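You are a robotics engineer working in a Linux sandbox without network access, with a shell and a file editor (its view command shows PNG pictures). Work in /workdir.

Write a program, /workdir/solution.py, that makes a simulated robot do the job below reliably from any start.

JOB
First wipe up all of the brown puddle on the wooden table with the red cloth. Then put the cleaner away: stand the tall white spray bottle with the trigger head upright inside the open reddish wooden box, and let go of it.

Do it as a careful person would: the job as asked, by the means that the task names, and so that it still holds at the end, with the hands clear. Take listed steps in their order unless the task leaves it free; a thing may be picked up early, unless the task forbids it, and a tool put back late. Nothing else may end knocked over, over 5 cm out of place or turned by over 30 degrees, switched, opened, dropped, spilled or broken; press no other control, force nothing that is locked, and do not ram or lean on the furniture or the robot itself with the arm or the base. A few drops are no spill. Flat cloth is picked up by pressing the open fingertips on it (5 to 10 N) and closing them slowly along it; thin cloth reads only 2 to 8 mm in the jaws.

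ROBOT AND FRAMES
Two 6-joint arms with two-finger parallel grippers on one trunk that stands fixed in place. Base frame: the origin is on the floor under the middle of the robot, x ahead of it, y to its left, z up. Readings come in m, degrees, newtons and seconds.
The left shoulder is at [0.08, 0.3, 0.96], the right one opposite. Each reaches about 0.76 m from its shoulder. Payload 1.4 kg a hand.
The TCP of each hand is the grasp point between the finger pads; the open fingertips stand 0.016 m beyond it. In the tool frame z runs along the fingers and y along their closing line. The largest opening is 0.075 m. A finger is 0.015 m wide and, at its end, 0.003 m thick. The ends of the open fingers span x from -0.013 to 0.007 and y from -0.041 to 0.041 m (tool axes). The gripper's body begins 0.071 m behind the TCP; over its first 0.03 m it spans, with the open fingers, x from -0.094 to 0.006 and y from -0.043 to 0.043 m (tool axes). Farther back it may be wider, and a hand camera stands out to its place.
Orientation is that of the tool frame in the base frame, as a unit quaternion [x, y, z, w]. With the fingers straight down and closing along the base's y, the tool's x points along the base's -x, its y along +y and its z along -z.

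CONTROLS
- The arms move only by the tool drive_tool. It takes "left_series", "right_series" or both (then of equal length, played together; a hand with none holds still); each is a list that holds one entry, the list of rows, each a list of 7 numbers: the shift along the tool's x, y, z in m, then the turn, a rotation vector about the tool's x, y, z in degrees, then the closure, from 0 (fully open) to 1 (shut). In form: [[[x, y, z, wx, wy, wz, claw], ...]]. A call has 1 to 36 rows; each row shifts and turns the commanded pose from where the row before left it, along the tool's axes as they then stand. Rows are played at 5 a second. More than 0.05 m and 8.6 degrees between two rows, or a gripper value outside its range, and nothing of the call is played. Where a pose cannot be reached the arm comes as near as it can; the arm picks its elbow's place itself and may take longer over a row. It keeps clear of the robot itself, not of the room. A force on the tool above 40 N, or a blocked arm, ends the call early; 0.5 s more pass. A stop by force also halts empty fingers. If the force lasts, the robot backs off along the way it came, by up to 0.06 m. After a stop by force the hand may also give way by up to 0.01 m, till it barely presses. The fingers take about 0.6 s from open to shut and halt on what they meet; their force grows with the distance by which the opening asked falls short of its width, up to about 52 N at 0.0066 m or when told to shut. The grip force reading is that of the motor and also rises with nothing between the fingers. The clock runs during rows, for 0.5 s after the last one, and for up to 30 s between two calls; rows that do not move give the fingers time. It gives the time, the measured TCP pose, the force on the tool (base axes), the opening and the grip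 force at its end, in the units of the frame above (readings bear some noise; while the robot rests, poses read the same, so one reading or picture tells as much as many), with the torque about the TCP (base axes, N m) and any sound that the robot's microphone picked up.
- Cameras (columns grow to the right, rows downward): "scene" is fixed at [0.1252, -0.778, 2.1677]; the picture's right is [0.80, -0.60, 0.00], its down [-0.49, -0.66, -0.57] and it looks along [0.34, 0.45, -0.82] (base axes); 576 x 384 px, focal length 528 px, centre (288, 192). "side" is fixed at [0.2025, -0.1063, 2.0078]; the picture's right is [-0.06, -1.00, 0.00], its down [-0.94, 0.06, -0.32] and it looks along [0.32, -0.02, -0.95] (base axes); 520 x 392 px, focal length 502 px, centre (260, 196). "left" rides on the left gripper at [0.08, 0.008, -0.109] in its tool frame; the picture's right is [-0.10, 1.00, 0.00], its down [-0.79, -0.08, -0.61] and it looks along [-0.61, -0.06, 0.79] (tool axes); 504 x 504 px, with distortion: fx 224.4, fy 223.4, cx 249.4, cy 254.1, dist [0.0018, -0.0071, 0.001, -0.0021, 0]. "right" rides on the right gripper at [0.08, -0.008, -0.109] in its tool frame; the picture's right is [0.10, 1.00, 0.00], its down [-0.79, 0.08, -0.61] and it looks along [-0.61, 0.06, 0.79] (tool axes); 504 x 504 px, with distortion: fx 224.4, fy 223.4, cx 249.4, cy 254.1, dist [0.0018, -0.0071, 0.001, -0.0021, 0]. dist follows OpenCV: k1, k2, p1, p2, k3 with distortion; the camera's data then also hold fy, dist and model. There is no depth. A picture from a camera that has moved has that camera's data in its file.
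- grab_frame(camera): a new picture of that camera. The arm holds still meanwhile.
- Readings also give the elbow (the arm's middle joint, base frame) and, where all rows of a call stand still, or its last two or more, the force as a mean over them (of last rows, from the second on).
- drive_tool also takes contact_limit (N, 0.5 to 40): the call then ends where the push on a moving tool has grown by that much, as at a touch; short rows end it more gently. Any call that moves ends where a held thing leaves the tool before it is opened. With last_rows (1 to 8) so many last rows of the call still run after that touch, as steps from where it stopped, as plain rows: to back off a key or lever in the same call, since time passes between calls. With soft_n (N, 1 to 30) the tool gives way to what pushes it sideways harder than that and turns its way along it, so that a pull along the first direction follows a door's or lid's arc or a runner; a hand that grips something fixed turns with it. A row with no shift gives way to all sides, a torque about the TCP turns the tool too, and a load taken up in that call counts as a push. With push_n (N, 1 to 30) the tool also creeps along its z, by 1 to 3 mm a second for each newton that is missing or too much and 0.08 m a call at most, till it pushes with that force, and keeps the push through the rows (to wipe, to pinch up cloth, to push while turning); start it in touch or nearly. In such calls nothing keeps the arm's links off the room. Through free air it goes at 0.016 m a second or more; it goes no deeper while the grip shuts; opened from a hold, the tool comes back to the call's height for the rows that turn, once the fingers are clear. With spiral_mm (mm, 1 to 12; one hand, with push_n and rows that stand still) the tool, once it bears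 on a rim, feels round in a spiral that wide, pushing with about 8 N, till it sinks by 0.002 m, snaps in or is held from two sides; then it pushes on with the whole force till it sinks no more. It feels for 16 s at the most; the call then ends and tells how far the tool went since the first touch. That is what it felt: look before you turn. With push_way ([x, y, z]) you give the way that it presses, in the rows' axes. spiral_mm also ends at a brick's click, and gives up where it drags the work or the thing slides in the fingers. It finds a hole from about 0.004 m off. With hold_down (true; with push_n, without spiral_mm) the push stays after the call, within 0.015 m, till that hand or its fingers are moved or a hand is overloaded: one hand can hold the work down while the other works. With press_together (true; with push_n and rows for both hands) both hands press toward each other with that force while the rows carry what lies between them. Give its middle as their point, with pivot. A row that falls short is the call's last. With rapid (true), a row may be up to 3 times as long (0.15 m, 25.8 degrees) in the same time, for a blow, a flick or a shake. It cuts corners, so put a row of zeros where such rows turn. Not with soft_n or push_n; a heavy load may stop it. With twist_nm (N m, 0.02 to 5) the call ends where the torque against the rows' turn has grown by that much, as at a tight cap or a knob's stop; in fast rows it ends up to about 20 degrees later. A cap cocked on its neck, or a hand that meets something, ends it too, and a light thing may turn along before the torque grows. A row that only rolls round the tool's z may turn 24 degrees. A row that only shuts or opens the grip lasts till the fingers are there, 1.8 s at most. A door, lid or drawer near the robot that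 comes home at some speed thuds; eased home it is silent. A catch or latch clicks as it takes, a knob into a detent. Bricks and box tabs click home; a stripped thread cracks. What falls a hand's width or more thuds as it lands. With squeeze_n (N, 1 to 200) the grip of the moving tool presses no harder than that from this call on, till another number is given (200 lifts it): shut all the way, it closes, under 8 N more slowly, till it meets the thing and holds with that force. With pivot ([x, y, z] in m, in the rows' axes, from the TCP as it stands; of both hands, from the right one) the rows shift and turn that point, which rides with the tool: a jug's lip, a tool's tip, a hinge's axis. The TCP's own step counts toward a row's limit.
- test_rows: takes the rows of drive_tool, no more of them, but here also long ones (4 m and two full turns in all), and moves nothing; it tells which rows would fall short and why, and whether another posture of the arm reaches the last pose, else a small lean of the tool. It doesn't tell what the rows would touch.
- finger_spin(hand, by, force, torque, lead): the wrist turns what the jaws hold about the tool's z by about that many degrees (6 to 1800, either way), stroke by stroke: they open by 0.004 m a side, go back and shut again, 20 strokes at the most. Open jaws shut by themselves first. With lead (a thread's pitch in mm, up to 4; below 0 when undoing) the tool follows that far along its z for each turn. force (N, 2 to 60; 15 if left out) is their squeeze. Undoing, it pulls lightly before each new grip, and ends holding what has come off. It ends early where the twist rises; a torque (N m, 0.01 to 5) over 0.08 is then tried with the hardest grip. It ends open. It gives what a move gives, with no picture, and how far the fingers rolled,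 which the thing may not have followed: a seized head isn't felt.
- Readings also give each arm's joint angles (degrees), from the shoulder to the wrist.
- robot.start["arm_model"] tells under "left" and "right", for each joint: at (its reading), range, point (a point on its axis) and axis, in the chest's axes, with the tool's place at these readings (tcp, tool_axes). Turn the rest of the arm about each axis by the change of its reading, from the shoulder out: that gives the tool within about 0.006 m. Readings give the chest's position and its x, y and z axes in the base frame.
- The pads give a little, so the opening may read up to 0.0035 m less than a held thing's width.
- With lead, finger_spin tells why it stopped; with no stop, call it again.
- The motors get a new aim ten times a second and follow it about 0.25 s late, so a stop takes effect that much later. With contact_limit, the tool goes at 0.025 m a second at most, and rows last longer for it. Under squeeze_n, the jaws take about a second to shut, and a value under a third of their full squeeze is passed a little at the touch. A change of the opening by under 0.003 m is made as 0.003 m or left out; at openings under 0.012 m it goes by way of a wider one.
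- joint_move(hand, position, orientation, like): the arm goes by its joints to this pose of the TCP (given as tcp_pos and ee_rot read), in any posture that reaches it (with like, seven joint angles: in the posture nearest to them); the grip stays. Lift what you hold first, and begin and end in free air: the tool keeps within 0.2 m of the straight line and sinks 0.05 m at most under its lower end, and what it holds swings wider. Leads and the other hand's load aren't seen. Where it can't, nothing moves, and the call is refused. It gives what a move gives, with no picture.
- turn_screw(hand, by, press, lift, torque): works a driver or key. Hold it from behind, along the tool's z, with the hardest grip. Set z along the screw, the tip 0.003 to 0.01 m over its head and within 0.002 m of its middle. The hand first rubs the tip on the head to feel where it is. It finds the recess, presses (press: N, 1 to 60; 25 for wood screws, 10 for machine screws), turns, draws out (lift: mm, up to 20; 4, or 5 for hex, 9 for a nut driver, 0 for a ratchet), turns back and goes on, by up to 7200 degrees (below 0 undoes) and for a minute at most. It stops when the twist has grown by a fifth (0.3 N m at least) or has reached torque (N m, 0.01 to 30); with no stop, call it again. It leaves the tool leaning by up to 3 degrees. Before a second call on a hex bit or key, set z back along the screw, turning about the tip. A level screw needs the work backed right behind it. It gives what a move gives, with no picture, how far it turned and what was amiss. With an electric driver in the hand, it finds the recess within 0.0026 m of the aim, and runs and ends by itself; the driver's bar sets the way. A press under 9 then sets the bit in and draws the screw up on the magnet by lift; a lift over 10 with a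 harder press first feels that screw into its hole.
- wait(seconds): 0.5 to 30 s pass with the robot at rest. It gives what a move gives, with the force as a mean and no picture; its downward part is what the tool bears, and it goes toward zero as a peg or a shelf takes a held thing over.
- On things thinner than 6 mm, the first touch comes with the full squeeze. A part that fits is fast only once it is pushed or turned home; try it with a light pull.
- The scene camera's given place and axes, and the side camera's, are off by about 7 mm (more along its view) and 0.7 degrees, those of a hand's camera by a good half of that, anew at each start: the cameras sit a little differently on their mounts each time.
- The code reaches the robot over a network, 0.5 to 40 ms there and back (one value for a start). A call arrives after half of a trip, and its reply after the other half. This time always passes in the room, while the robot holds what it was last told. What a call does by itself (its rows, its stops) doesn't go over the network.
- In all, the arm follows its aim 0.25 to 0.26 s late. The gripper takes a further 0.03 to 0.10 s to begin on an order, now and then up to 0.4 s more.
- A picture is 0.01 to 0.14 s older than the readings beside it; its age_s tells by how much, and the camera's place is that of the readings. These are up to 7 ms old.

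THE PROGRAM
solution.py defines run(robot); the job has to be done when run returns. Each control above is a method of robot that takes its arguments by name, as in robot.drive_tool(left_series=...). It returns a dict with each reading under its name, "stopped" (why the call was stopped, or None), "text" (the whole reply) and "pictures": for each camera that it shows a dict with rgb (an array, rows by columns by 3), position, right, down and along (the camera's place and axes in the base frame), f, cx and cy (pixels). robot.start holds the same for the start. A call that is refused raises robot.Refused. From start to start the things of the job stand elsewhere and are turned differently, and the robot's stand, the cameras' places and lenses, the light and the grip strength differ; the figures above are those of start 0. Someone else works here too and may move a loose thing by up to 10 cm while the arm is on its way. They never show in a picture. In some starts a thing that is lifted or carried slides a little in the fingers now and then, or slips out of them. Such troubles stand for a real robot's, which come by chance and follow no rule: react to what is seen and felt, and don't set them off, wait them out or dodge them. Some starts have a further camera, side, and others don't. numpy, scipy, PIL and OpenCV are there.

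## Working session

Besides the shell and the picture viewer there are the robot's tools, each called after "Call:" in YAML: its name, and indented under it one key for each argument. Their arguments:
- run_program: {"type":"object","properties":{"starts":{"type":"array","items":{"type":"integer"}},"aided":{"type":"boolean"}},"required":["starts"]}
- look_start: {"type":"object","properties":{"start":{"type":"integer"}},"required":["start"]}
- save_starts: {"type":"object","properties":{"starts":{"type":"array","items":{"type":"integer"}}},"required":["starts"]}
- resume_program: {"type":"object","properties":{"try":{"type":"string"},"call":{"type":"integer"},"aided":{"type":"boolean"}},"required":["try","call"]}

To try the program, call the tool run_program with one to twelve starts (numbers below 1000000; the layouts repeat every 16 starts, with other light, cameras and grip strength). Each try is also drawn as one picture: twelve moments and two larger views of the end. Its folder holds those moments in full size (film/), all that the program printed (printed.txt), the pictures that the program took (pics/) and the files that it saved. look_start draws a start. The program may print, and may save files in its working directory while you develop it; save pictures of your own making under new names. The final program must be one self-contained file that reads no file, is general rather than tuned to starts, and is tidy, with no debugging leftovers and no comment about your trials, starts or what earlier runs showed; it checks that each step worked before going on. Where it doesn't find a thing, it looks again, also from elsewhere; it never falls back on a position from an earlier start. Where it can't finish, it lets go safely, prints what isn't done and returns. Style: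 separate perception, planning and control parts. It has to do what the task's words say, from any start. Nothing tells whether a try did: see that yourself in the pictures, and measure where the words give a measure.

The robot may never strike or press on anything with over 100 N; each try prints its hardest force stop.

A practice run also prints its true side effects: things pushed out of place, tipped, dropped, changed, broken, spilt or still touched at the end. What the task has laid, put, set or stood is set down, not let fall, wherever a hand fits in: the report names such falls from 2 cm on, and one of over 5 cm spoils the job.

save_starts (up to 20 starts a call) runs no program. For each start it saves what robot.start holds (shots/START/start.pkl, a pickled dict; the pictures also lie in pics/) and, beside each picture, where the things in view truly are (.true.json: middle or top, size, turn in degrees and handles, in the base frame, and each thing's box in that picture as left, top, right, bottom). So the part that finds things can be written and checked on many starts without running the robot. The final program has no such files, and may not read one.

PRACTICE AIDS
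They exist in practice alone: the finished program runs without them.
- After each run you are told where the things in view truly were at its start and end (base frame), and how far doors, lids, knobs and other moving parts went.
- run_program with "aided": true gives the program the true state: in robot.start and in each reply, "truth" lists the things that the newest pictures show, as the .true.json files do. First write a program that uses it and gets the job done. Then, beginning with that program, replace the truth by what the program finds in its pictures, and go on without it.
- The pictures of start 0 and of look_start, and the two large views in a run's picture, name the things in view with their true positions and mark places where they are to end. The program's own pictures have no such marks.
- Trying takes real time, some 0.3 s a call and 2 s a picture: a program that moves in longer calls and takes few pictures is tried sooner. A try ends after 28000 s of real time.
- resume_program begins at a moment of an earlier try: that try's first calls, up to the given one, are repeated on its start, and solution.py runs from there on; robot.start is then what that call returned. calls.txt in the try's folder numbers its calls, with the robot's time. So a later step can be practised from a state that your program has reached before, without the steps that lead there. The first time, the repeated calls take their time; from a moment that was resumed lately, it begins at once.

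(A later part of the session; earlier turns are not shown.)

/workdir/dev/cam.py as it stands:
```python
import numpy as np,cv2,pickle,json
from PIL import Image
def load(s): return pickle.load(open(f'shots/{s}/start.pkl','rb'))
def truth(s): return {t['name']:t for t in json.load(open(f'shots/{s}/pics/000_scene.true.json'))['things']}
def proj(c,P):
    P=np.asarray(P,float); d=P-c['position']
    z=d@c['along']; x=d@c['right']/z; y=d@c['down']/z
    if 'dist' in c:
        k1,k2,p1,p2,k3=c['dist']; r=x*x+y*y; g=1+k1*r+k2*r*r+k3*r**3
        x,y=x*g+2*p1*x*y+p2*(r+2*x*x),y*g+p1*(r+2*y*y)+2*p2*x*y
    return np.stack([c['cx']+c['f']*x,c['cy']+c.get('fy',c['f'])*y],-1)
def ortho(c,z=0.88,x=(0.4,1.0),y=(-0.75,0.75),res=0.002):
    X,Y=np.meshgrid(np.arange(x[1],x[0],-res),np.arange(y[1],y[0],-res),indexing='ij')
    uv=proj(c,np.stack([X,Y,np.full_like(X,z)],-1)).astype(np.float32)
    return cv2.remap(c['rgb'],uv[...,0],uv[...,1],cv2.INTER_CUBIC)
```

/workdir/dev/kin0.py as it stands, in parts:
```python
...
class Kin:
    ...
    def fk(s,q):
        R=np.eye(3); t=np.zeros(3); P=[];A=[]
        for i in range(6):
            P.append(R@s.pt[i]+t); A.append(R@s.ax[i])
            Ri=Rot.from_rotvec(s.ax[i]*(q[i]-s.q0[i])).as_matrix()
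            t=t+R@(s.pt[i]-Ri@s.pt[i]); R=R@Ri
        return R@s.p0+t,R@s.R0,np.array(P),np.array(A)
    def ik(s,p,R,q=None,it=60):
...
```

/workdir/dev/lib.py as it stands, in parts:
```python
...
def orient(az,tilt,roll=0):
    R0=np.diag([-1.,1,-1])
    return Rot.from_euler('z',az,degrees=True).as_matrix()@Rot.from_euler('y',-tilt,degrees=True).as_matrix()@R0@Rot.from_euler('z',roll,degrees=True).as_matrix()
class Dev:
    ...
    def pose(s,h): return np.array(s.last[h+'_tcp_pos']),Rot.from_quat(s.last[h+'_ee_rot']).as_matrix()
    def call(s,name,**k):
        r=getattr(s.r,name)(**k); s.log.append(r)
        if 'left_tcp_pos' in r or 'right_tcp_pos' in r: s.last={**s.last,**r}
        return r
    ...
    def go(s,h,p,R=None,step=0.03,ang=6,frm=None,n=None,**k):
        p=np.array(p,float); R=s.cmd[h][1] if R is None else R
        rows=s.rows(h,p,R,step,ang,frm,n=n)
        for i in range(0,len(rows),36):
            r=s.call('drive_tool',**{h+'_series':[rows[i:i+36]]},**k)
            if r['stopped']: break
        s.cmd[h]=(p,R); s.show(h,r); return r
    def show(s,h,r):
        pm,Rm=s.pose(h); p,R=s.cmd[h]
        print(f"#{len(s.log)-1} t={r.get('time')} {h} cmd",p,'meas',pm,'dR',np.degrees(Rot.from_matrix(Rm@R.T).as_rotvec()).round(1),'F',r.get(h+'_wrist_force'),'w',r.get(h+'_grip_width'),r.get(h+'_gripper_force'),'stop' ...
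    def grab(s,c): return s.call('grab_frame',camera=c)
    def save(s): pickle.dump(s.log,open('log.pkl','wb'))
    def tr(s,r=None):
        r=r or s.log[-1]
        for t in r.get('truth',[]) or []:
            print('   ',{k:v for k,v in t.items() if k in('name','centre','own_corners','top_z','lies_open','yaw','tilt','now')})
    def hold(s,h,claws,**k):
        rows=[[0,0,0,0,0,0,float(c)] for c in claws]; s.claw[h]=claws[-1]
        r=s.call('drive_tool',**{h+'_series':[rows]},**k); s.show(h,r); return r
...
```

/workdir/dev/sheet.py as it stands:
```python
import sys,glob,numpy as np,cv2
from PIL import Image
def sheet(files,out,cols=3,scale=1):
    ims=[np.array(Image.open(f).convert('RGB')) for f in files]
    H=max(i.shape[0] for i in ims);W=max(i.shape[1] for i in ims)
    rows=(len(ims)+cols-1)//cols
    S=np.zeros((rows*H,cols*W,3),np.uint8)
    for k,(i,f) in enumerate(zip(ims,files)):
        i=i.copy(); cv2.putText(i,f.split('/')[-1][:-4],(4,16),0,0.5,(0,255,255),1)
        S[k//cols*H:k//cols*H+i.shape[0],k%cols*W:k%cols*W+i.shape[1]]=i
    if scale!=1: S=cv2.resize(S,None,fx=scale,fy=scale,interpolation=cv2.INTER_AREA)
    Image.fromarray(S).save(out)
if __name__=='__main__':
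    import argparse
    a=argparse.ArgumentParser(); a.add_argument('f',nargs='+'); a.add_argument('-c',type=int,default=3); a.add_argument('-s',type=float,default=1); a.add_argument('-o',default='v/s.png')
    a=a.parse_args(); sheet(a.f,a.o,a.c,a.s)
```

Call:
run_program:
  starts: [1]
  aided: true

```text
start 1: the program ran to its end; ended at 38 s after 38 calls; force stops 0; side effects: none; picture: runs/004_start1/film.png
truly, at the start (base frame, m): solvent cloth middle [0.683, 0.258, 0.881], its own corners [[0.573, 0.329, 0.881], [0.574, 0.19, 0.881], [0.79, 0.192, 0.881], [0.789, 0.33, 0.881]], 100% lying open; spray bottle middle [0.668, 0.03, 1.015], turned 25.0 degrees; cherry box middle [0.752, -0.25, 0.915], turned 168.0 degrees; spray bottle trigger middle [0.635, 0.014, 1.105], turned to -0.0 degrees (shut 0.0, open 20.0)
truly, at the end (base frame, m): solvent cloth middle [0.683, 0.258, 0.881], its own corners [[0.573, 0.329, 0.881], [0.574, 0.19, 0.881], [0.79, 0.192, 0.881], [0.789, 0.33, 0.881]], 100% lying open; spray bottle middle [0.668, 0.03, 1.015], turned 25.0 degrees; cherry box middle [0.752, -0.25, 0.915], turned 168.0 degrees; inflator chuck middle [0.86, 0.57, 0.895], turned 90.0 degrees; inflator hose middle [0.879, 0.269, 0.885]; spray bottle trigger middle [0.635, 0.014, 1.105], turned to -0.0 degrees (shut 0.0, open 20.0)
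truly, parts that move: spray bottle trigger turns from 0 (shut) to 20 (open) degrees: -0 at the start, -0 to -0 on the way, -0 at the end; inflator pressure dial turns from 0 (shut) to 180 (open) degrees: 0 at the start, 0 to 0 on the way, 0 at the end
[ 0.4 -0.5 -0.3]
#25 t=26.3 left cmd [0.54 0.45 0.83] meas [0.5408 0.4506 0.8976] dR [ 1.1 -3.1  0.2] F [-12.8, -4.7, 25.7] w 0.0 43.2 stop None []
#26 t=27.4 left cmd [0.54 0.45 0.83] meas [0.5409 0.4502 0.8976] dR [ 1.1 -3.1  0.1] F [-14.6, -4.8, 24.8] w 0.0 42.9 stop None []
     q [-17.3  29.3  92.3  20.1  90.   -0.2] q-qc [ 0.12 -7.59 -2.72  7.01  0.24  0.14] tau [  0.07 -10.7   -4.09   0.74  -0.01   0.02] fkerr [ 0.2 -0.4 -0.6]
#29 t=28.3 left cmd [0.54 0.45 0.85] meas [0.5406 0.4495 0.8987] dR [ 1.  -3.   0.1] F [-14.8, -4.6, 16.0] w 0.0 42.8 stop None []
#30 t=29.4 left cmd [0.54 0.45 0.85] meas [0.5408 0.4495 0.8987] dR [ 1.  -2.9  0.1] F [-15.2, -4.1, 16.8] w 0.0 42.9 stop None []
     q [-17.3  29.4  91.7  21.   90.   -0.2] q-qc [ 0.12 -5.55 -1.51  4.16  0.24  0.14] tau [ 0.15 -7.   -1.3   1.55 -0.07  0.03] fkerr [-0.2  0.2 -0.7]
#31 t=30.3 left cmd [0.54 0.45 0.87] meas [0.5406 0.4492 0.9005] dR [ 0.7 -2.2  0. ] F [-11.4, -2.7, 8.8] w 0.0 43.1 stop None []
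#32 t=31.5 left cmd [0.54 0.45 0.87] meas [0.5406 0.4493 0.9004] dR [ 0.7 -2.2  0. ] F [-11.7, -3.2, 8.2] w 0.0 42.9 stop None []
     q [-17.2  29.7  90.4  22.6  90.   -0.2] q-qc [ 0.22 -3.56 -0.66  1.91  0.24  0.14] tau [ 0.   -3.27  0.47  1.63 -0.01  0.03] fkerr [ 0.5 -0.4 -0. ]
#33 t=32.4 left cmd [0.54 0.45 0.89] meas [0.5397 0.4489 0.902 ] dR [ 0.6 -1.4  0.1] F [-8.5, -3.4, 0.6] w 0.0 42.5 stop None []
#34 t=33.5 left cmd [0.54 0.45 0.89] meas [0.5397 0.4489 0.9019] dR [ 0.6 -1.4  0.1] F [-8.6, -3.4, 0.6] w 0.0 43.0 stop None []
     q [-17.2  29.9  89.4  24.   90.   -0.2] q-qc [ 0.22 -1.93  0.87 -0.64  0.24  0.14] tau [ 0.11 -0.11  1.94  1.64 -0.03  0.03] fkerr [ 0.9 -0.1  0.3]
#35 t=34.4 left cmd [0.54 0.45 0.91] meas [0.5382 0.4489 0.9117] dR [ 0.2 -0.3  0.2] F [-4.8, -2.6, -1.1] w 0.0 42.9 stop None []
#36 t=35.5 left cmd [0.54 0.45 0.91] meas [0.5382 0.4489 0.9116] dR [ 0.2 -0.3  0.2] F [-4.1, -1.5, -0.1] w 0.0 42.7 stop None []
     q [-17.3  30.   86.5  28.2  90.   -0.2] q-qc [ 0.12 -0.68  0.86 -0.48  0.24  0.14] tau [ 0.15  0.63  1.55  1.08 -0.02  0.04] fkerr [ 0.2  0.1 -0.3]
#37 t=36.4 left cmd [0.54 0.45 0.93] meas [0.5375 0.4486 0.9242] dR [-0.1  0.6  0.1] F [-2.2, -1.3, -0.9] w 0.0 43.0 stop None []
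#38 t=37.5 left cmd [0.54 0.45 0.93] meas [0.5376 0.4487 0.9243] dR [-0.1  0.5  0.1] F [-1.5, -1.8, -1.5] w 0.0 43.1 stop None []
     q [-17.3  29.9  83.3  32.3  90.   -0.1] q-qc [ 0.12  0.06  0.99 -0.55  0.24  0.24] tau [ 0.36  0.89  1.03  0.51 -0.12  0.07] fkerr [0.2 0.  0.1]
```

```bash
cd /workdir; R=$(ls -d runs/* | tail -1); cut -c1-420 $R/printed.txt | awk 'NR<16 || /^     q/ || NR%3==0'
```

```text
#1 t=1.5 left cmd [0.38 0.3  0.98] meas [0.3786 0.2999 0.9753] dR [0.1 0.7 0. ] F [-4.5, 0.7, -3.1] w 0.075 0.0 stop None []
     q [ 0.3 20.5 81.5 78.5 90.4 -0.2] q-qc [ 0.1   0.47  0.66 -0.28  0.05  0.06] tau [-0.25  0.76  1.58  0.84  0.12  0.  ] fkerr [ 0.  -0.4 -0.3]
#2 t=2.4 left cmd [0.6  0.3  0.97] meas [0.5979 0.2982 0.9722] dR [ 0.3  0.1 -0.1] F [-7.2, 0.0, -2.0] w 0.075 0.2 stop None []
[]
     q [ 0.2 33.4 69.4 37.3 90.2 -0.1] q-qc [ 0.21 -0.39  0.14  0.35  0.21 -0.09] tau [-0.    0.97  2.27  1.79  0.01  0.  ] fkerr [ 0.2  0.5 -0.3]
#3 t=3.1 left cmd [0.6  0.3  0.97] meas [0.5979 0.2982 0.9723] dR [ 0.3  0.  -0.1] F [-6.4, 0.4, -2.0] w 0.075 0.1 stop None []
[]
     q [ 0.2 33.3 69.4 37.3 90.2 -0.1] q-qc [ 0.21 -0.49  0.14  0.36  0.21 -0.09] tau [-0.23  0.97  2.1   1.62  0.11 -0.03] fkerr [0.2 0.5 0.5]
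left hand would fall short: row 14, 15, 16, 17, 18, 19, 20, 21, 22, 23, 24, 25, 26, 27, 28, 29, 30, 31, 32, 33, 34, 35, 36 (row 14: the arm is stretched; short by 0.003 m and 0.0 degrees; no clear posture reaches the last pose from here)
0.62 60.2; 0.625 57.6; 0.63 54.9; 0.635 52.0; 0.64 48.9; 0.645 45.4; 0.65 41.5; 0.655 37.1; 0.66 31.4; 0.665 22.9; 0.67 13.8; 0.675 21.0; 0.68 24.4; 0.685 24.4; 0.69 24.4; 0.695 24.4; 0.7 24.4; 0.705 24.4; 0.71 24.4; 0.715 24.4; 
#5 t=5.0 left cmd [0.54 0.45 0.97] meas [0.5398 0.448  0.9626] dR [-0.1  0.6 -0. ] F [-0.7, -0.3, -2.3] w 0.075 0.0 stop None []
     q [-17.1  29.6  75.   41.   90.1  -0.1] q-qc [ 0.32  0.44  0.78 -0.62  0.33  0.25] tau [ 0.06  1.07  0.94  0.36 -0.03 -0.01] fkerr [ 0.1 -0.1 -0. ]
#6 t=7.1 left cmd [0.54 0.45 0.97] meas [0.5394 0.4484 0.9628] dR [-0.1  0.6  0.1] F [-0.1, 0.0, -1.1] w 0.0 43.1 stop None []
     q [-17.2  29.6  75.   41.   90.1  -0.1] q-qc [ 0.22  0.44  0.78 -0.62  0.33  0.25] tau [-0.    0.63  0.23 -0.11  0.01  0.01] fkerr [ 0.3  0.3 -0.2]
#7 t=8.0 left cmd [0.54 0.45 0.92] meas [0.5398 0.4485 0.9237] dR [ 0.2 -0.3  0.1] F [4.8, 1.1, 2.0] w 0.0 42.7 stop None []
     q [-17.2  29.7  84.2  30.9  90.   -0.1] q-qc [ 0.22 -0.53  0.19  0.14  0.24  0.24] tau [ 0.06 -0.89 -1.13 -0.62 -0.01 -0.  ] fkerr [-0.2 -0.3 -0.4]
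#9 t=10.1 left cmd [0.54 0.45 0.91] meas [0.5408 0.4495 0.9172] dR [ 0.2 -0.5  0.2] F [0.6, -0.9, 1.7] w 0.0 42.6 stop None []
     q [-17.3  30.1  85.2  29.2  90.   -0.1] q-qc [ 0.12 -0.58 -0.43  0.51  0.24  0.24] tau [ 0.04 -0.79 -0.57 -0.12 -0.03  0.04] fkerr [-0.1  0.1 -0.5]
#11 t=12.1 left cmd [0.54 0.45 0.9 ] meas [0.5405 0.4492 0.9063] dR [ 0.2 -0.4  0.2] F [0.3, 0.8, 2.6] w 0.0 43.1 stop None []
     q [-17.2  30.6  86.8  27.1  90.   -0.1] q-qc [ 0.22 -0.62 -0.34  0.45  0.24  0.24] tau [ 0.03 -0.87 -0.68 -0.2   0.02  0.01] fkerr [ 0.5 -0.4  0.2]
#13 t=14.1 left cmd [0.54 0.45 0.89] meas [0.5411 0.4496 0.9018] dR [ 0.2 -0.6  0.2] F [2.3, 0.4, 5.7] w 0.0 42.8 stop None []
     q [-17.2  30.9  87.5  26.   90.   -0.2] q-qc [ 0.22 -0.93 -1.03  1.36  0.24  0.14] tau [ 0.15 -2.55 -2.24 -0.78 -0.01 -0.  ] fkerr [ 0.3 -0.6 -0.2]
#15 t=16.1 left cmd [0.54 0.45 0.88] meas [0.5412 0.4496 0.9011] dR [ 0.4 -0.9  0.2] F [0.5, -0.6, 8.5] w 0.0 42.8 stop None []
     q [-17.3  30.7  88.1  25.2  90.   -0.2] q-qc [ 0.12 -1.81 -1.74  2.55  0.24  0.14] tau [ 0.1  -4.64 -3.53 -1.02 -0.02  0.03] fkerr [ 0.3  0.3 -0.1]
#17 t=18.1 left cmd [0.54 0.45 0.87] meas [0.5411 0.45   0.9003] dR [ 0.6 -1.5  0.2] F [-0.3, -0.3, 11.9] w 0.0 42.6 stop None []
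     q [-17.3  30.2  89.3  23.8  90.   -0.2] q-qc [ 0.12 -3.06 -1.76  3.11  0.24  0.14] tau [ 0.06 -5.5  -3.53 -0.69 -0.02  0.02] fkerr [0.1 0.  0.2]
#19 t=20.2 left cmd [0.54 0.45 0.86] meas [0.5411 0.4495 0.8998] dR [ 0.7 -2.   0.1] F [-3.6, -1.3, 16.4] w 0.0 43.7 stop None []
     q [-17.2  30.   90.   22.9  90.   -0.2] q-qc [ 0.22 -4.07 -2.18  4.15  0.24  0.14] tau [-0.11 -6.84 -3.88 -0.49  0.07  0.  ] fkerr [ 0.5 -0.4 -0.1]
#21 t=22.2 left cmd [0.54 0.45 0.85] meas [0.541  0.4494 0.8991] dR [ 0.8 -2.3  0.2] F [-6.9, -2.5, 19.8] w 0.0 42.9 stop None []
     q [-17.2  29.8  90.7  22.1  90.   -0.2] q-qc [ 0.22 -5.15 -2.51  5.26  0.24  0.14] tau [-0.06 -8.37 -4.07 -0.04 -0.   -0.04] fkerr [ 0.4 -0.4 -0.4]
#23 t=24.2 left cmd [0.54 0.45 0.84] meas [0.541  0.4494 0.8981] dR [ 1.1 -2.7  0.1] F [-10.1, -3.2, 22.2] w 0.0 43.2 stop None []
     q [-17.2  29.5  91.6  21.   90.   -0.2] q-qc [ 0.22 -6.39 -2.56  6.05  0.24  0.14] tau [  0.01 -10.02  -4.6    0.09   0.01  -0.  ] fkerr [ 0.4 -0.5 -0.3]
#25 t=26.3 left cmd [0.54 0.45 0.83] meas [0.5408 0.4506 0.8976] dR [ 1.1 -3.1  0.2] F [-12.8, -4.7, 25.7] w 0.0 43.2 stop None []
     q [-17.3  29.3  92.3  20.1  90.   -0.2] q-qc [ 0.12 -7.59 -2.72  7.01  0.24  0.14] tau [  0.07 -10.7   -4.09   0.74  -0.01   0.02] fkerr [ 0.2 -0.4 -0.6]
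#29 t=28.3 left cmd [0.54 0.45 0.85] meas [0.5406 0.4495 0.8987] dR [ 1.  -3.   0.1] F [-14.8, -4.6, 16.0] w 0.0 42.8 stop None []
     q [-17.3  29.4  91.7  21.   90.   -0.2] q-qc [ 0.12 -5.55 -1.51  4.16  0.24  0.14] tau [ 0.15 -7.   -1.3   1.55 -0.07  0.03] fkerr [-0.2  0.2 -0.7]
#31 t=30.3 left cmd [0.54 0.45 0.87] meas [0.5406 0.4492 0.9005] dR [ 0.7 -2.2  0. ] F [-11.4, -2.7, 8.8] w 0.0 43.1 stop None []
     q [-17.2  29.7  90.4  22.6  90.   -0.2] q-qc [ 0.22 -3.56 -0.66  1.91  0.24  0.14] tau [ 0.   -3.27  0.47  1.63 -0.01  0.03] fkerr [ 0.5 -0.4 -0. ]
#33 t=32.4 left cmd [0.54 0.45 0.89] meas [0.5397 0.4489 0.902 ] dR [ 0.6 -1.4  0.1] F [-8.5, -3.4, 0.6] w 0.0 42.5 stop None []
     q [-17.2  29.9  89.4  24.   90.   -0.2] q-qc [ 0.22 -1.93  0.87 -0.64  0.24  0.14] tau [ 0.11 -0.11  1.94  1.64 -0.03  0.03] fkerr [ 0.9 -0.1  0.3]
#35 t=34.4 left cmd [0.54 0.45 0.91] meas [0.5382 0.4489 0.9117] dR [ 0.2 -0.3  0.2] F [-4.8, -2.6, -1.1] w 0.0 42.9 stop None []
     q [-17.3  30.   86.5  28.2  90.   -0.2] q-qc [ 0.12 -0.68  0.86 -0.48  0.24  0.14] tau [ 0.15  0.63  1.55  1.08 -0.02  0.04] fkerr [ 0.2  0.1 -0.3]
#37 t=36.4 left cmd [0.54 0.45 0.93] meas [0.5375 0.4486 0.9242] dR [-0.1  0.6  0.1] F [-2.2, -1.3, -0.9] w 0.0 43.0 stop None []
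     q [-17.3  29.9  83.3  32.3  90.   -0.1] q-qc [ 0.12  0.06  0.99 -0.55  0.24  0.24] tau [ 0.36  0.89  1.03  0.51 -0.12  0.07] fkerr [0.2 0.  0.1]
```

```bash
cd /workdir; cat > dev/e4.py <<'E'
KP=np.array([80,80,80,10,10,10.])
def run(robot):
    d=Dev(robot); h='left'; k=Kin(robot.start,h)
    def cmdfor(p,R,F):
        q,e=k.ik(np.array(p,float),R,np.radians(np.array(d.last[h+'_joint angles'])[J]))
        pp,RR,P,A=k.fk(q)
        qc=q+(np.cross(A,pp+RR[:,2]*0.016-P)@np.array(F,float))/KP
        if e>1e-3: print('unreach',e)
        return k.fk(qc)[:2]
    def path(pts,F,tilt=43,step=0.015):
        rows=[];prev=None
        for p in pts:
            R=orient(np.degrees(np.arctan2(p[1]-0.3,p[0]-0.06)),tilt)
            pc,Rc=cmdfor(p,R,F)
            rows+=d.rows(h,pc,Rc,step=step); d.cmd[h]=(pc,Rc)
        for i in range(0,len(rows),36):
            r=d.call('drive_tool',left_series=[rows[i:i+36]]); d.show(h,r)
            print([l for l in r['text'].split('\n') if not l.startswith(('left_','right_','chest','time','left joints'))], 'want',pts[-1],'tilt',np.degrees(np.arccos(-d.pose(h)[1][2,2])).round(1))
    d.go(h,[0.38,0.3,0.98])
    path([[0.64,0.258,0.95]],[0,0,0],38,0.03)
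    path([[0.64,0.258,0.90]],[0,0,0],38)
    path([[0.64,0.258,0.90]],[0,0,-7],38,0.005)
    d.hold(h,list(np.linspace(0,1,12))+[1,1])
    d.grab('left')
    path([[0.64,0.258,0.93]],[0,0,0])
    d.grab('left'); d.tr()
    def look():
        path([[0.62,0.28,0.93]],[0,0,0]); d.grab('side'); d.grab('scene')
    path([[0.68,0.36,0.93],[0.68,0.45,0.93],[0.66,0.54,0.93]],[0,0,0],47); d.grab('left'); d.tr()
    look()
    path([[0.68,0.36,0.93],[0.68,0.36,0.90]],[0,0,0],45)
    path([[0.68,0.36,0.90],[0.68,0.405,0.90],[0.68,0.45,0.90]],[0,0,-4],45); d.grab('left'); d.tr()
    path([[0.68,0.5,0.90],[0.66,0.54,0.90]],[0,0,-4],45); d.grab('left')
    path([[0.66,0.54,0.94]],[0,0,0],47)
    look()
    d.save()
E
sed -i "s/            print('   ',{k:v for k,v in t.items()/            if t['name'] in names: print('   ',{k:v for k,v in t.items()/; s/def tr(s,r=None):/def tr(s,r=None,names=('solvent cloth',)):/" dev/lib.py
cat dev/lib.py dev/kin0.py dev/e4.py > solution.py
```

```text
(no output)
```

Call:
run_program:
  starts: [1]
  aided: true

```text
start 1: the program ran to its end; ended at 36 s after 22 calls; force stops 0; side effects: solvent cloth is still touched; picture: runs/005_start1/film.png
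truly, at the start (base frame, m): solvent cloth middle [0.683, 0.258, 0.881], its own corners [[0.573, 0.329, 0.881], [0.574, 0.19, 0.881], [0.79, 0.192, 0.881], [0.789, 0.33, 0.881]], 100% lying open; spray bottle middle [0.668, 0.03, 1.015], turned 25.0 degrees; cherry box middle [0.752, -0.25, 0.915], turned 168.0 degrees; spray bottle trigger middle [0.635, 0.014, 1.105], turned to -0.0 degrees (shut 0.0, open 20.0)
truly, at the end (base frame, m): solvent cloth middle [0.637, 0.326, 0.891], its own corners [[0.609, 0.343, 0.881], [0.618, 0.333, 0.881], [0.675, 0.399, 0.881], [0.614, 0.409, 0.881]], 37% lying open; spray bottle middle [0.668, 0.03, 1.015], turned 25.0 degrees; cherry box middle [0.752, -0.25, 0.915], turned 168.0 degrees; inflator hose middle [0.879, 0.269, 0.885]; spray bottle trigger middle [0.635, 0.014, 1.105], turned to -0.0 degrees (shut 0.0, open 20.0); inflator chuck middle [0.86, 0.57, 0.895], turned 90.0 degrees; inflator battery middle [1.02, 0.242, 0.925], turned -180.0 degrees; inflator pressure dial middle [0.998, 0.422, 0.965], turned to 0.0 degrees (shut 0.0, open 180.0); tire inflator middle [1.05, 0.305, 0.978], turned -180.0 degrees
truly, parts that move: spray bottle trigger turns from 0 (shut) to 20 (open) degrees: -0 at the start, -0 to -0 on the way, -0 at the end; inflator pressure dial turns from 0 (shut) to 180 (open) degrees: 0 at the start, 0 to 0 on the way, 0 at the end; inflator switch turns from 0 (shut) to 50 (open) degrees: -0 at the start, -0 to -0 on the way, -0 at the end
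5 0.2 stop None []
[] want [0.64, 0.258, 0.95] tilt 38.0
#3 t=5.2 left cmd [0.64  0.258 0.9  ] meas [0.6413 0.2593 0.9035] dR [ 0.  -0.3  0.2] F [1.7, 0.8, 2.5] w 0.075 0.1 stop None []
[] want [0.64, 0.258, 0.9] tilt 38.3
#4 t=8.1 left cmd [0.6081 0.2603 0.8533] meas [0.639  0.26   0.9004] dR [-0.5 -9.6  0.2] F [-1.7, 0.6, 7.9] w 0.075 0.1 stop None []
[] want [0.64, 0.258, 0.9] tilt 38.0
#5 t=12.7 left cmd [0.6081 0.2603 0.8533] meas [0.6392 0.2596 0.9004] dR [-0.4 -9.5  0.3] F [3.2, 0.3, 8.7] w 0.0025 57.0 stop None []
#7 t=14.5 left cmd [0.64  0.258 0.93 ] meas [0.6381 0.2592 0.9193] dR [0.3 1.4 0.2] F [13.1, -0.2, 1.0] w 0.0025 56.8 stop None []
[] want [0.64, 0.258, 0.93] tilt 41.6
    {'name': 'solvent cloth', 'centre': [0.675, 0.256, 0.891], 'top_z': 0.914, 'own_corners': [[0.607, 0.318, 0.881], [0.596, 0.204, 0.881], [0.766, 0.189, 0.881], [0.762, 0.326, 0.881]], 'lies_open': 0.69}
#9 t=19.2 left cmd [0.6599 0.54   0.93  ] meas [0.6608 0.5369 0.936 ] dR [ 0.4 -0.7 -0.7] F [5.4, 2.3, 2.2] w 0.0025 56.8 stop None []
[] want [0.66, 0.54, 0.93] tilt 47.8
    {'name': 'solvent cloth', 'centre': [0.691, 0.509, 0.898], 'top_z': 0.931, 'own_corners': [[0.62, 0.493, 0.881], [0.649, 0.466, 0.881], [0.711, 0.424, 0.881], [0.796, 0.528, 0.881]], 'lies_open': 0.47}
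#11 t=23.3 left cmd [0.62 0.28 0.93] meas [0.6188 0.2831 0.9218] dR [0.1 0.9 0.5] F [1.1, 0.8, 0.7] w 0.0025 56.7 stop None []
[] want [0.62, 0.28, 0.93] tilt 42.1
#14 t=25.9 left cmd [0.68 0.36 0.9 ] meas [0.6847 0.3589 0.9123] dR [ 0.2 -1.4 -0.1] F [-1.0, -0.3, 3.1] w 0.0025 57.9 stop None []
[] want [0.68, 0.36, 0.9] tilt 46.5
#15 t=28.2 left cmd [0.6614 0.4455 0.8656] meas [0.6863 0.4285 0.9096] dR [-0.5 -7.5 -2.6] F [-9.4, -5.5, 3.8] w 0.0025 57.0 stop None []
[] want [0.68, 0.45, 0.9] tilt 45.9
    {'name': 'solvent cloth', 'centre': [0.683, 0.419, 0.887], 'top_z': 0.907, 'own_corners': [[0.636, 0.39, 0.881], [0.648, 0.361, 0.881], [0.695, 0.447, 0.881], [0.639, 0.445, 0.881]], 'lies_open': 0.22}
#17 t=30.1 left cmd [0.6425 0.533  0.8651] meas [0.6741 0.5159 0.9086] dR [ 0.2 -8.8 -3.3] F [10.5, 0.6, 7.5] w 0.0025 56.8 stop None []
[] want [0.66, 0.54, 0.9] tilt 47.0
#19 t=31.8 left cmd [0.66 0.54 0.94] meas [0.6621 0.5367 0.9414] dR [-0.1 -0.4 -0.6] F [-0.8, 0.2, -1.0] w 0.0025 56.2 stop None []
[] want [0.66, 0.54, 0.94] tilt 47.4
#20 t=36.0 left cmd [0.62 0.28 0.93] meas [0.619  0.2835 0.9208] dR [0.3 1.2 0.2] F [7.9, 0.7, 0.3] w 0.0025 57.3 stop None []
[] want [0.62, 0.28, 0.93] tilt 41.8
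```

```bash
cd /workdir; R=$(ls -d runs/* | tail -1); cut -c1-300 $R/printed.txt | head -30;  python3 dev/sheet.py -c 3 $(ls $R/pics/*.png | grep -v 000_)
```

```text
#1 t=1.4 left cmd [0.38 0.3  0.98] meas [0.3785 0.2998 0.975 ] dR [0.1 0.8 0. ] F [1.3, 0.8, -1.5] w 0.075 0.0 stop None []
#2 t=3.8 left cmd [0.64  0.258 0.95 ] meas [0.6375 0.2599 0.9537] dR [0.  0.  0.3] F [-13.3, 1.8, -3.6] w 0.075 0.2 stop None []
[] want [0.64, 0.258, 0.95] tilt 38.0
#3 t=5.2 left cmd [0.64  0.258 0.9  ] meas [0.6413 0.2593 0.9035] dR [ 0.  -0.3  0.2] F [1.7, 0.8, 2.5] w 0.075 0.1 stop None []
[] want [0.64, 0.258, 0.9] tilt 38.3
#4 t=8.1 left cmd [0.6081 0.2603 0.8533] meas [0.639  0.26   0.9004] dR [-0.5 -9.6  0.2] F [-1.7, 0.6, 7.9] w 0.075 0.1 stop None []
[] want [0.64, 0.258, 0.9] tilt 38.0
#5 t=12.7 left cmd [0.6081 0.2603 0.8533] meas [0.6392 0.2596 0.9004] dR [-0.4 -9.5  0.3] F [3.2, 0.3, 8.7] w 0.0025 57.0 stop None []
#7 t=14.5 left cmd [0.64  0.258 0.93 ] meas [0.6381 0.2592 0.9193] dR [0.3 1.4 0.2] F [13.1, -0.2, 1.0] w 0.0025 56.8 stop None []
[] want [0.64, 0.258, 0.93] tilt 41.6
    {'name': 'solvent cloth', 'centre': [0.675, 0.256, 0.891], 'top_z': 0.914, 'own_corners': [[0.607, 0.318, 0.881], [0.596, 0.204, 0.881], [0.766, 0.189, 0.881], [0.762, 0.326, 0.881]], 'lies_open': 0.69}
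#9 t=19.2 left cmd [0.6599 0.54   0.93  ] meas [0.6608 0.5369 0.936 ] dR [ 0.4 -0.7 -0.7] F [5.4, 2.3, 2.2] w 0.0025 56.8 stop None []
[] want [0.66, 0.54, 0.93] tilt 47.8
    {'name': 'solvent cloth', 'centre': [0.691, 0.509, 0.898], 'top_z': 0.931, 'own_corners': [[0.62, 0.493, 0.881], [0.649, 0.466, 0.881], [0.711, 0.424, 0.881], [0.796, 0.528, 0.881]], 'lies_open': 0.47}
#11 t=23.3 left cmd [0.62 0.28 0.93] meas [0.6188 0.2831 0.9218] dR [0.1 0.9 0.5] F [1.1, 0.8, 0.7] w 0.0025 56.7 stop None []
[] want [0.62, 0.28, 0.93] tilt 42.1
#14 t=25.9 left cmd [0.68 0.36 0.9 ] meas [0.6847 0.3589 0.9123] dR [ 0.2 -1.4 -0.1] F [-1.0, -0.3, 3.1] w 0.0025 57.9 stop None []
[] want [0.68, 0.36, 0.9] tilt 46.5
#15 t=28.2 left cmd [0.6614 0.4455 0.8656] meas [0.6863 0.4285 0.9096] dR [-0.5 -7.5 -2.6] F [-9.4, -5.5, 3.8] w 0.0025 57.0 stop None []
[] want [0.68, 0.45, 0.9] tilt 45.9
    {'name': 'solvent cloth', 'centre': [0.683, 0.419, 0.887], 'top_z': 0.907, 'own_corners': [[0.636, 0.39, 0.881], [0.648, 0.361, 0.881], [0.695, 0.447, 0.881], [0.639, 0.445, 0.881]], 'lies_open': 0.22}
#17 t=30.1 left cmd [0.6425 0.533  0.8651] meas [0.6741 0.5159 0.9086] dR [ 0.2 -8.8 -3.3] F [10.5, 0.6, 7.5] w 0.0025 56.8 stop None []
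[] want [0.66, 0.54, 0.9] tilt 47.0
#19 t=31.8 left cmd [0.66 0.54 0.94] meas [0.6621 0.5367 0.9414] dR [-0.1 -0.4 -0.6] F [-0.8, 0.2, -1.0] w 0.0025 56.2 stop None []
[] want [0.66, 0.54, 0.94] tilt 47.4
#20 t=36.0 left cmd [0.62 0.28 0.93] meas [0.619  0.2835 0.9208] dR [0.3 1.2 0.2] F [7.9, 0.7, 0.3] w 0.0025 57.3 stop None []
[] want [0.62, 0.28, 0.93] tilt 41.8
```

View /workdir/v/s.png

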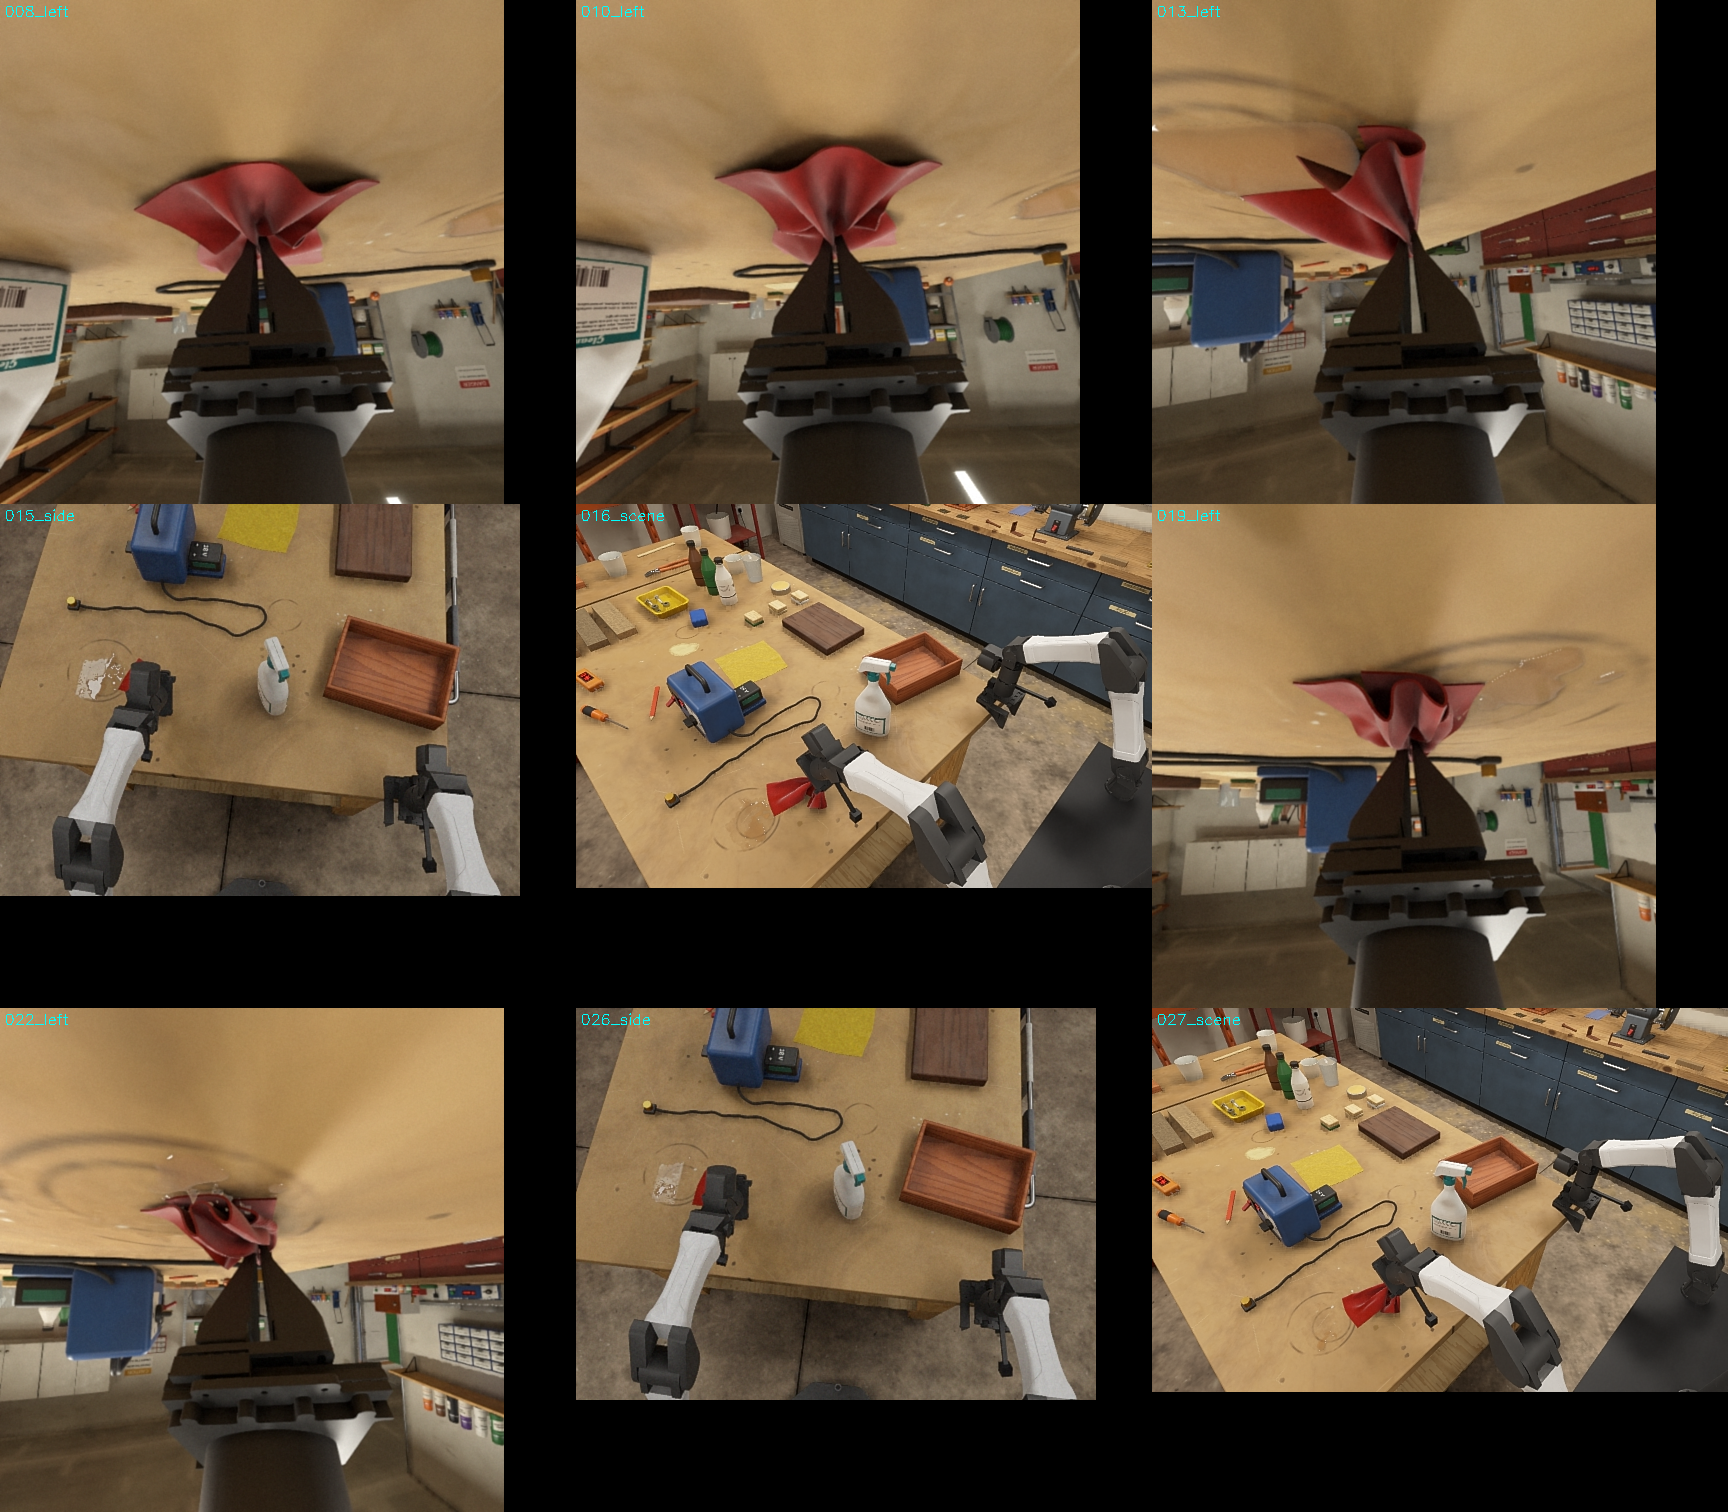

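```bash
cd /workdir; python3 - <<'E'
import sys; sys.path.insert(0,'dev')
from cam import *
L=pickle.load(open('runs/005_start1/log.pkl','rb'))
rows=[]
for c in ['side','scene']:
    r=[]
    for l in L:
        if c in l['pictures']:
            r.append(ortho(l['pictures'][c],x=(0.58,0.78),y=(0.35,0.6),res=0.0004)[:500,:620])
    rows.append(np.hstack(r))
Image.fromarray(np.vstack(rows)).save('v/s.png')
E
```

```text
(no output)
```

View /workdir/v/s.png

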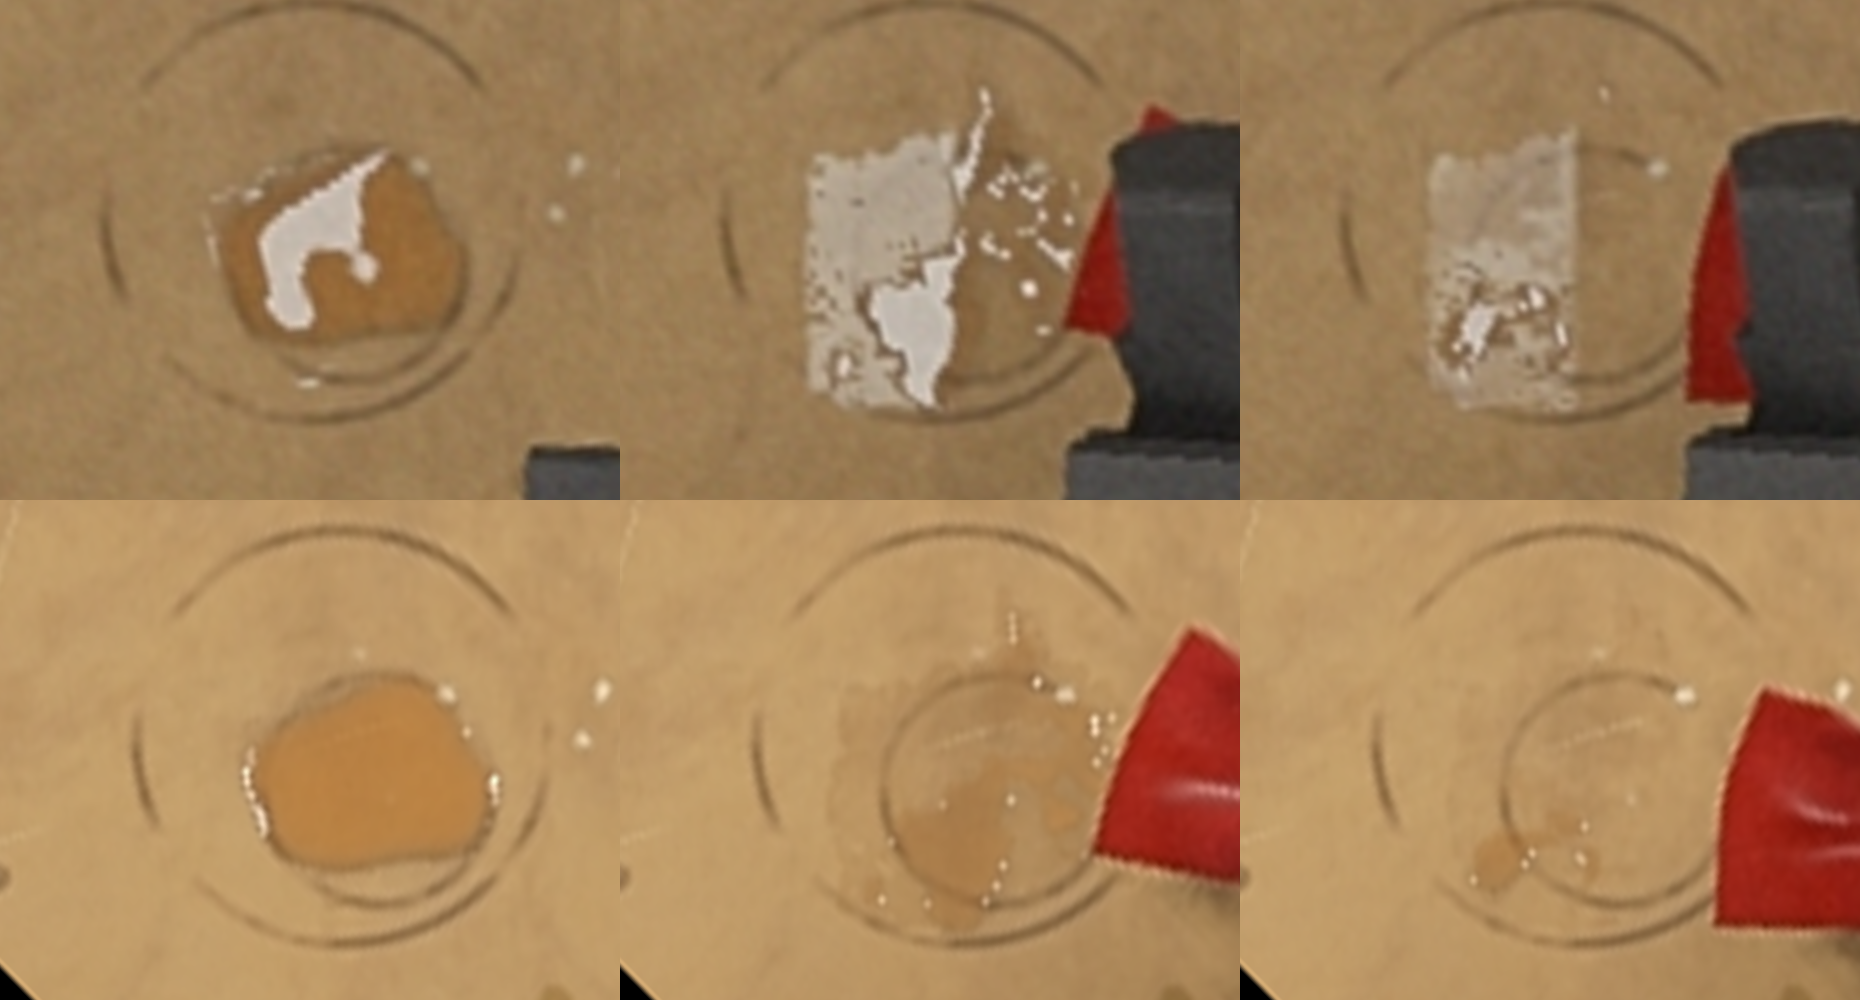

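```bash
cd /workdir; python3 - <<'E'
s=open('dev/e4.py').read()
i=s.index("    def look():")
s=s[:i]+'''    def look():
        path([[0.56,0.26,0.95]],[0,0,0],35); d.grab('side'); d.grab('scene'); d.tr()
    for rnd in range(4):
        path([[0.68,0.36,0.93],[0.68,0.36,0.905]],[0,0,0],45)
        pts=[]
        for i,x in enumerate([0.685,0.66,0.635,0.61]):
            ys=np.linspace(0.37,0.53,5)
            for y in (ys if i%2==0 else ys[::-1]): pts.append([x-0.1*(y-0.45),y,0.905])
        path(pts,[0,0,-3],45,0.015); d.tr(); d.grab('left')
        path([[0.61,0.37,0.93]],[0,0,0],42)
        look()
    d.save()
'''
open('dev/e5.py','w').write(s)
E
cat dev/lib.py dev/kin0.py dev/e5.py > solution.py
cat > dev/resid.py <<'E'
import sys; sys.path.insert(0,'dev')
from cam import *
L=pickle.load(open(sys.argv[1]+'/log.pkl','rb')); y=float(sys.argv[2])
rows=[]
for c in ['side','scene']:
    r=[]
    for l in L:
        if c in l['pictures']:
            r.append(ortho(l['pictures'][c],x=(0.55,0.80),y=(y-0.12,y+0.14),res=0.0007)[:355,:370])
    rows.append(np.hstack(r))
Image.fromarray(np.vstack(rows)).save('v/s.png')
E
```

```text
(no output)
```

Call:
run_program:
  starts: [1]
  aided: true

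```text
start 1: the program ran to its end; ended at 90 s after 40 calls; force stops 0; side effects: solvent cloth is still touched; picture: runs/006_start1/film.png
truly, at the start (base frame, m): solvent cloth middle [0.683, 0.258, 0.881], its own corners [[0.573, 0.329, 0.881], [0.574, 0.19, 0.881], [0.79, 0.192, 0.881], [0.789, 0.33, 0.881]], 100% lying open; spray bottle middle [0.668, 0.03, 1.015], turned 25.0 degrees; cherry box middle [0.752, -0.25, 0.915], turned 168.0 degrees; spray bottle trigger middle [0.635, 0.014, 1.105], turned to -0.0 degrees (shut 0.0, open 20.0)
truly, at the end (base frame, m): solvent cloth middle [0.58, 0.284, 0.901], its own corners [[0.533, 0.256, 0.9], [0.558, 0.236, 0.881], [0.672, 0.312, 0.881], [0.555, 0.368, 0.882]], 40% lying open; spray bottle middle [0.668, 0.03, 1.015], turned 25.0 degrees; cherry box middle [0.752, -0.25, 0.915], turned 168.0 degrees; spray bottle trigger middle [0.635, 0.014, 1.105], turned to -0.0 degrees (shut 0.0, open 20.0); inflator hose middle [0.879, 0.269, 0.885]; inflator chuck middle [0.86, 0.57, 0.895], turned 90.0 degrees
truly, parts that move: spray bottle trigger turns from 0 (shut) to 20 (open) degrees: -0 at the start, -0 to -0 on the way, -0 at the end; inflator pressure dial turns from 0 (shut) to 180 (open) degrees: 0 at the start, 0 to 0 on the way, 0 at the end; inflator switch turns from 0 (shut) to 50 (open) degrees: -0 at the start, -0 to -0 on the way, -0 at the end
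031250361332971132
#26 t=62.8 left cmd [0.6033 0.3682 0.8825] meas [0.6352 0.4417 0.9066] dR [ 0.2 -4.7  6.4] F [-2.0, -1.3, 2.3] w 0.0025 57.3 stop None []
[] want [np.float64(0.618), np.float64(0.37), 0.905] tilt 45.1
#27 t=67.3 left cmd [0.6033 0.3682 0.8825] meas [0.6194 0.3831 0.9054] dR [ 2.1 -5.   1.3] F [3.7, 2.0, 3.7] w 0.0025 57.2 stop None []
[] want [np.float64(0.618), np.float64(0.37), 0.905] tilt 45.7
    {'name': 'solvent cloth', 'centre': [0.625, 0.375, 0.888], 'top_z': 0.907, 'own_corners': [[0.599, 0.383, 0.891], [0.613, 0.339, 0.881], [0.687, 0.377, 0.881], [0.558, 0.385, 0.89]], 'lies_open': 0.22}
#29 t=68.7 left cmd [0.61 0.37 0.93] meas [0.6075 0.3714 0.9199] dR [0.4 1.3 0.4] F [0.1, 1.0, -2.7] w 0.0025 57.2 stop None []
[] want [0.61, 0.37, 0.93] tilt 40.8
#30 t=71.0 left cmd [0.56 0.26 0.95] meas [0.5604 0.264  0.9427] dR [0.2 1.  0.7] F [-3.4, 0.9, -2.4] w 0.0025 57.7 stop None []
[] want [0.56, 0.26, 0.95] tilt 34.0
    {'name': 'solvent cloth', 'centre': [0.58, 0.286, 0.903], 'top_z': 0.939, 'own_corners': [[0.532, 0.26, 0.906], [0.553, 0.235, 0.881], [0.674, 0.317, 0.881], [0.554, 0.369, 0.881]], 'lies_open': 0.4}
#33 t=74.2 left cmd [0.68  0.36  0.905] meas [0.6811 0.3588 0.9142] dR [ 0.4 -0.6 -0.4] F [0.1, 0.7, 1.3] w 0.0025 57.3 stop None []
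[] want [0.68, 0.36, 0.905] tilt 45.6
unreach 0.0031250334359369815
#34 t=82.0 left cmd [0.6033 0.3682 0.8825] meas [0.6352 0.4404 0.9064] dR [ 0.2 -4.2  6. ] F [1.5, -1.4, 3.2] w 0.0025 56.8 stop None []
[] want [np.float64(0.618), np.float64(0.37), 0.905] tilt 44.5
#35 t=86.5 left cmd [0.6033 0.3682 0.8825] meas [0.6204 0.3824 0.9053] dR [ 2.2 -5.   1.4] F [6.8, 3.6, 4.6] w 0.0025 57.1 stop None []
[] want [np.float64(0.618), np.float64(0.37), 0.905] tilt 45.7
    {'name': 'solvent cloth', 'centre': [0.626, 0.381, 0.887], 'top_z': 0.908, 'own_corners': [[0.602, 0.379, 0.892], [0.644, 0.352, 0.881], [0.656, 0.423, 0.881], [0.562, 0.361, 0.899]], 'lies_open': 0.21}
#37 t=87.8 left cmd [0.61 0.37 0.93] meas [0.6079 0.3732 0.9198] dR [0.4 1.3 0.4] F [6.4, 1.4, -0.4] w 0.0025 57.3 stop None []
[] want [0.61, 0.37, 0.93] tilt 40.8
#38 t=90.1 left cmd [0.56 0.26 0.95] meas [0.5597 0.2619 0.9408] dR [0.1 1.2 0.3] F [0.3, 0.2, -1.9] w 0.0025 57.0 stop None []
[] want [0.56, 0.26, 0.95] tilt 33.8
    {'name': 'solvent cloth', 'centre': [0.58, 0.284, 0.901], 'top_z': 0.937, 'own_corners': [[0.533, 0.256, 0.9], [0.558, 0.236, 0.881], [0.672, 0.312, 0.881], [0.555, 0.368, 0.882]], 'lies_open': 0.4}
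```

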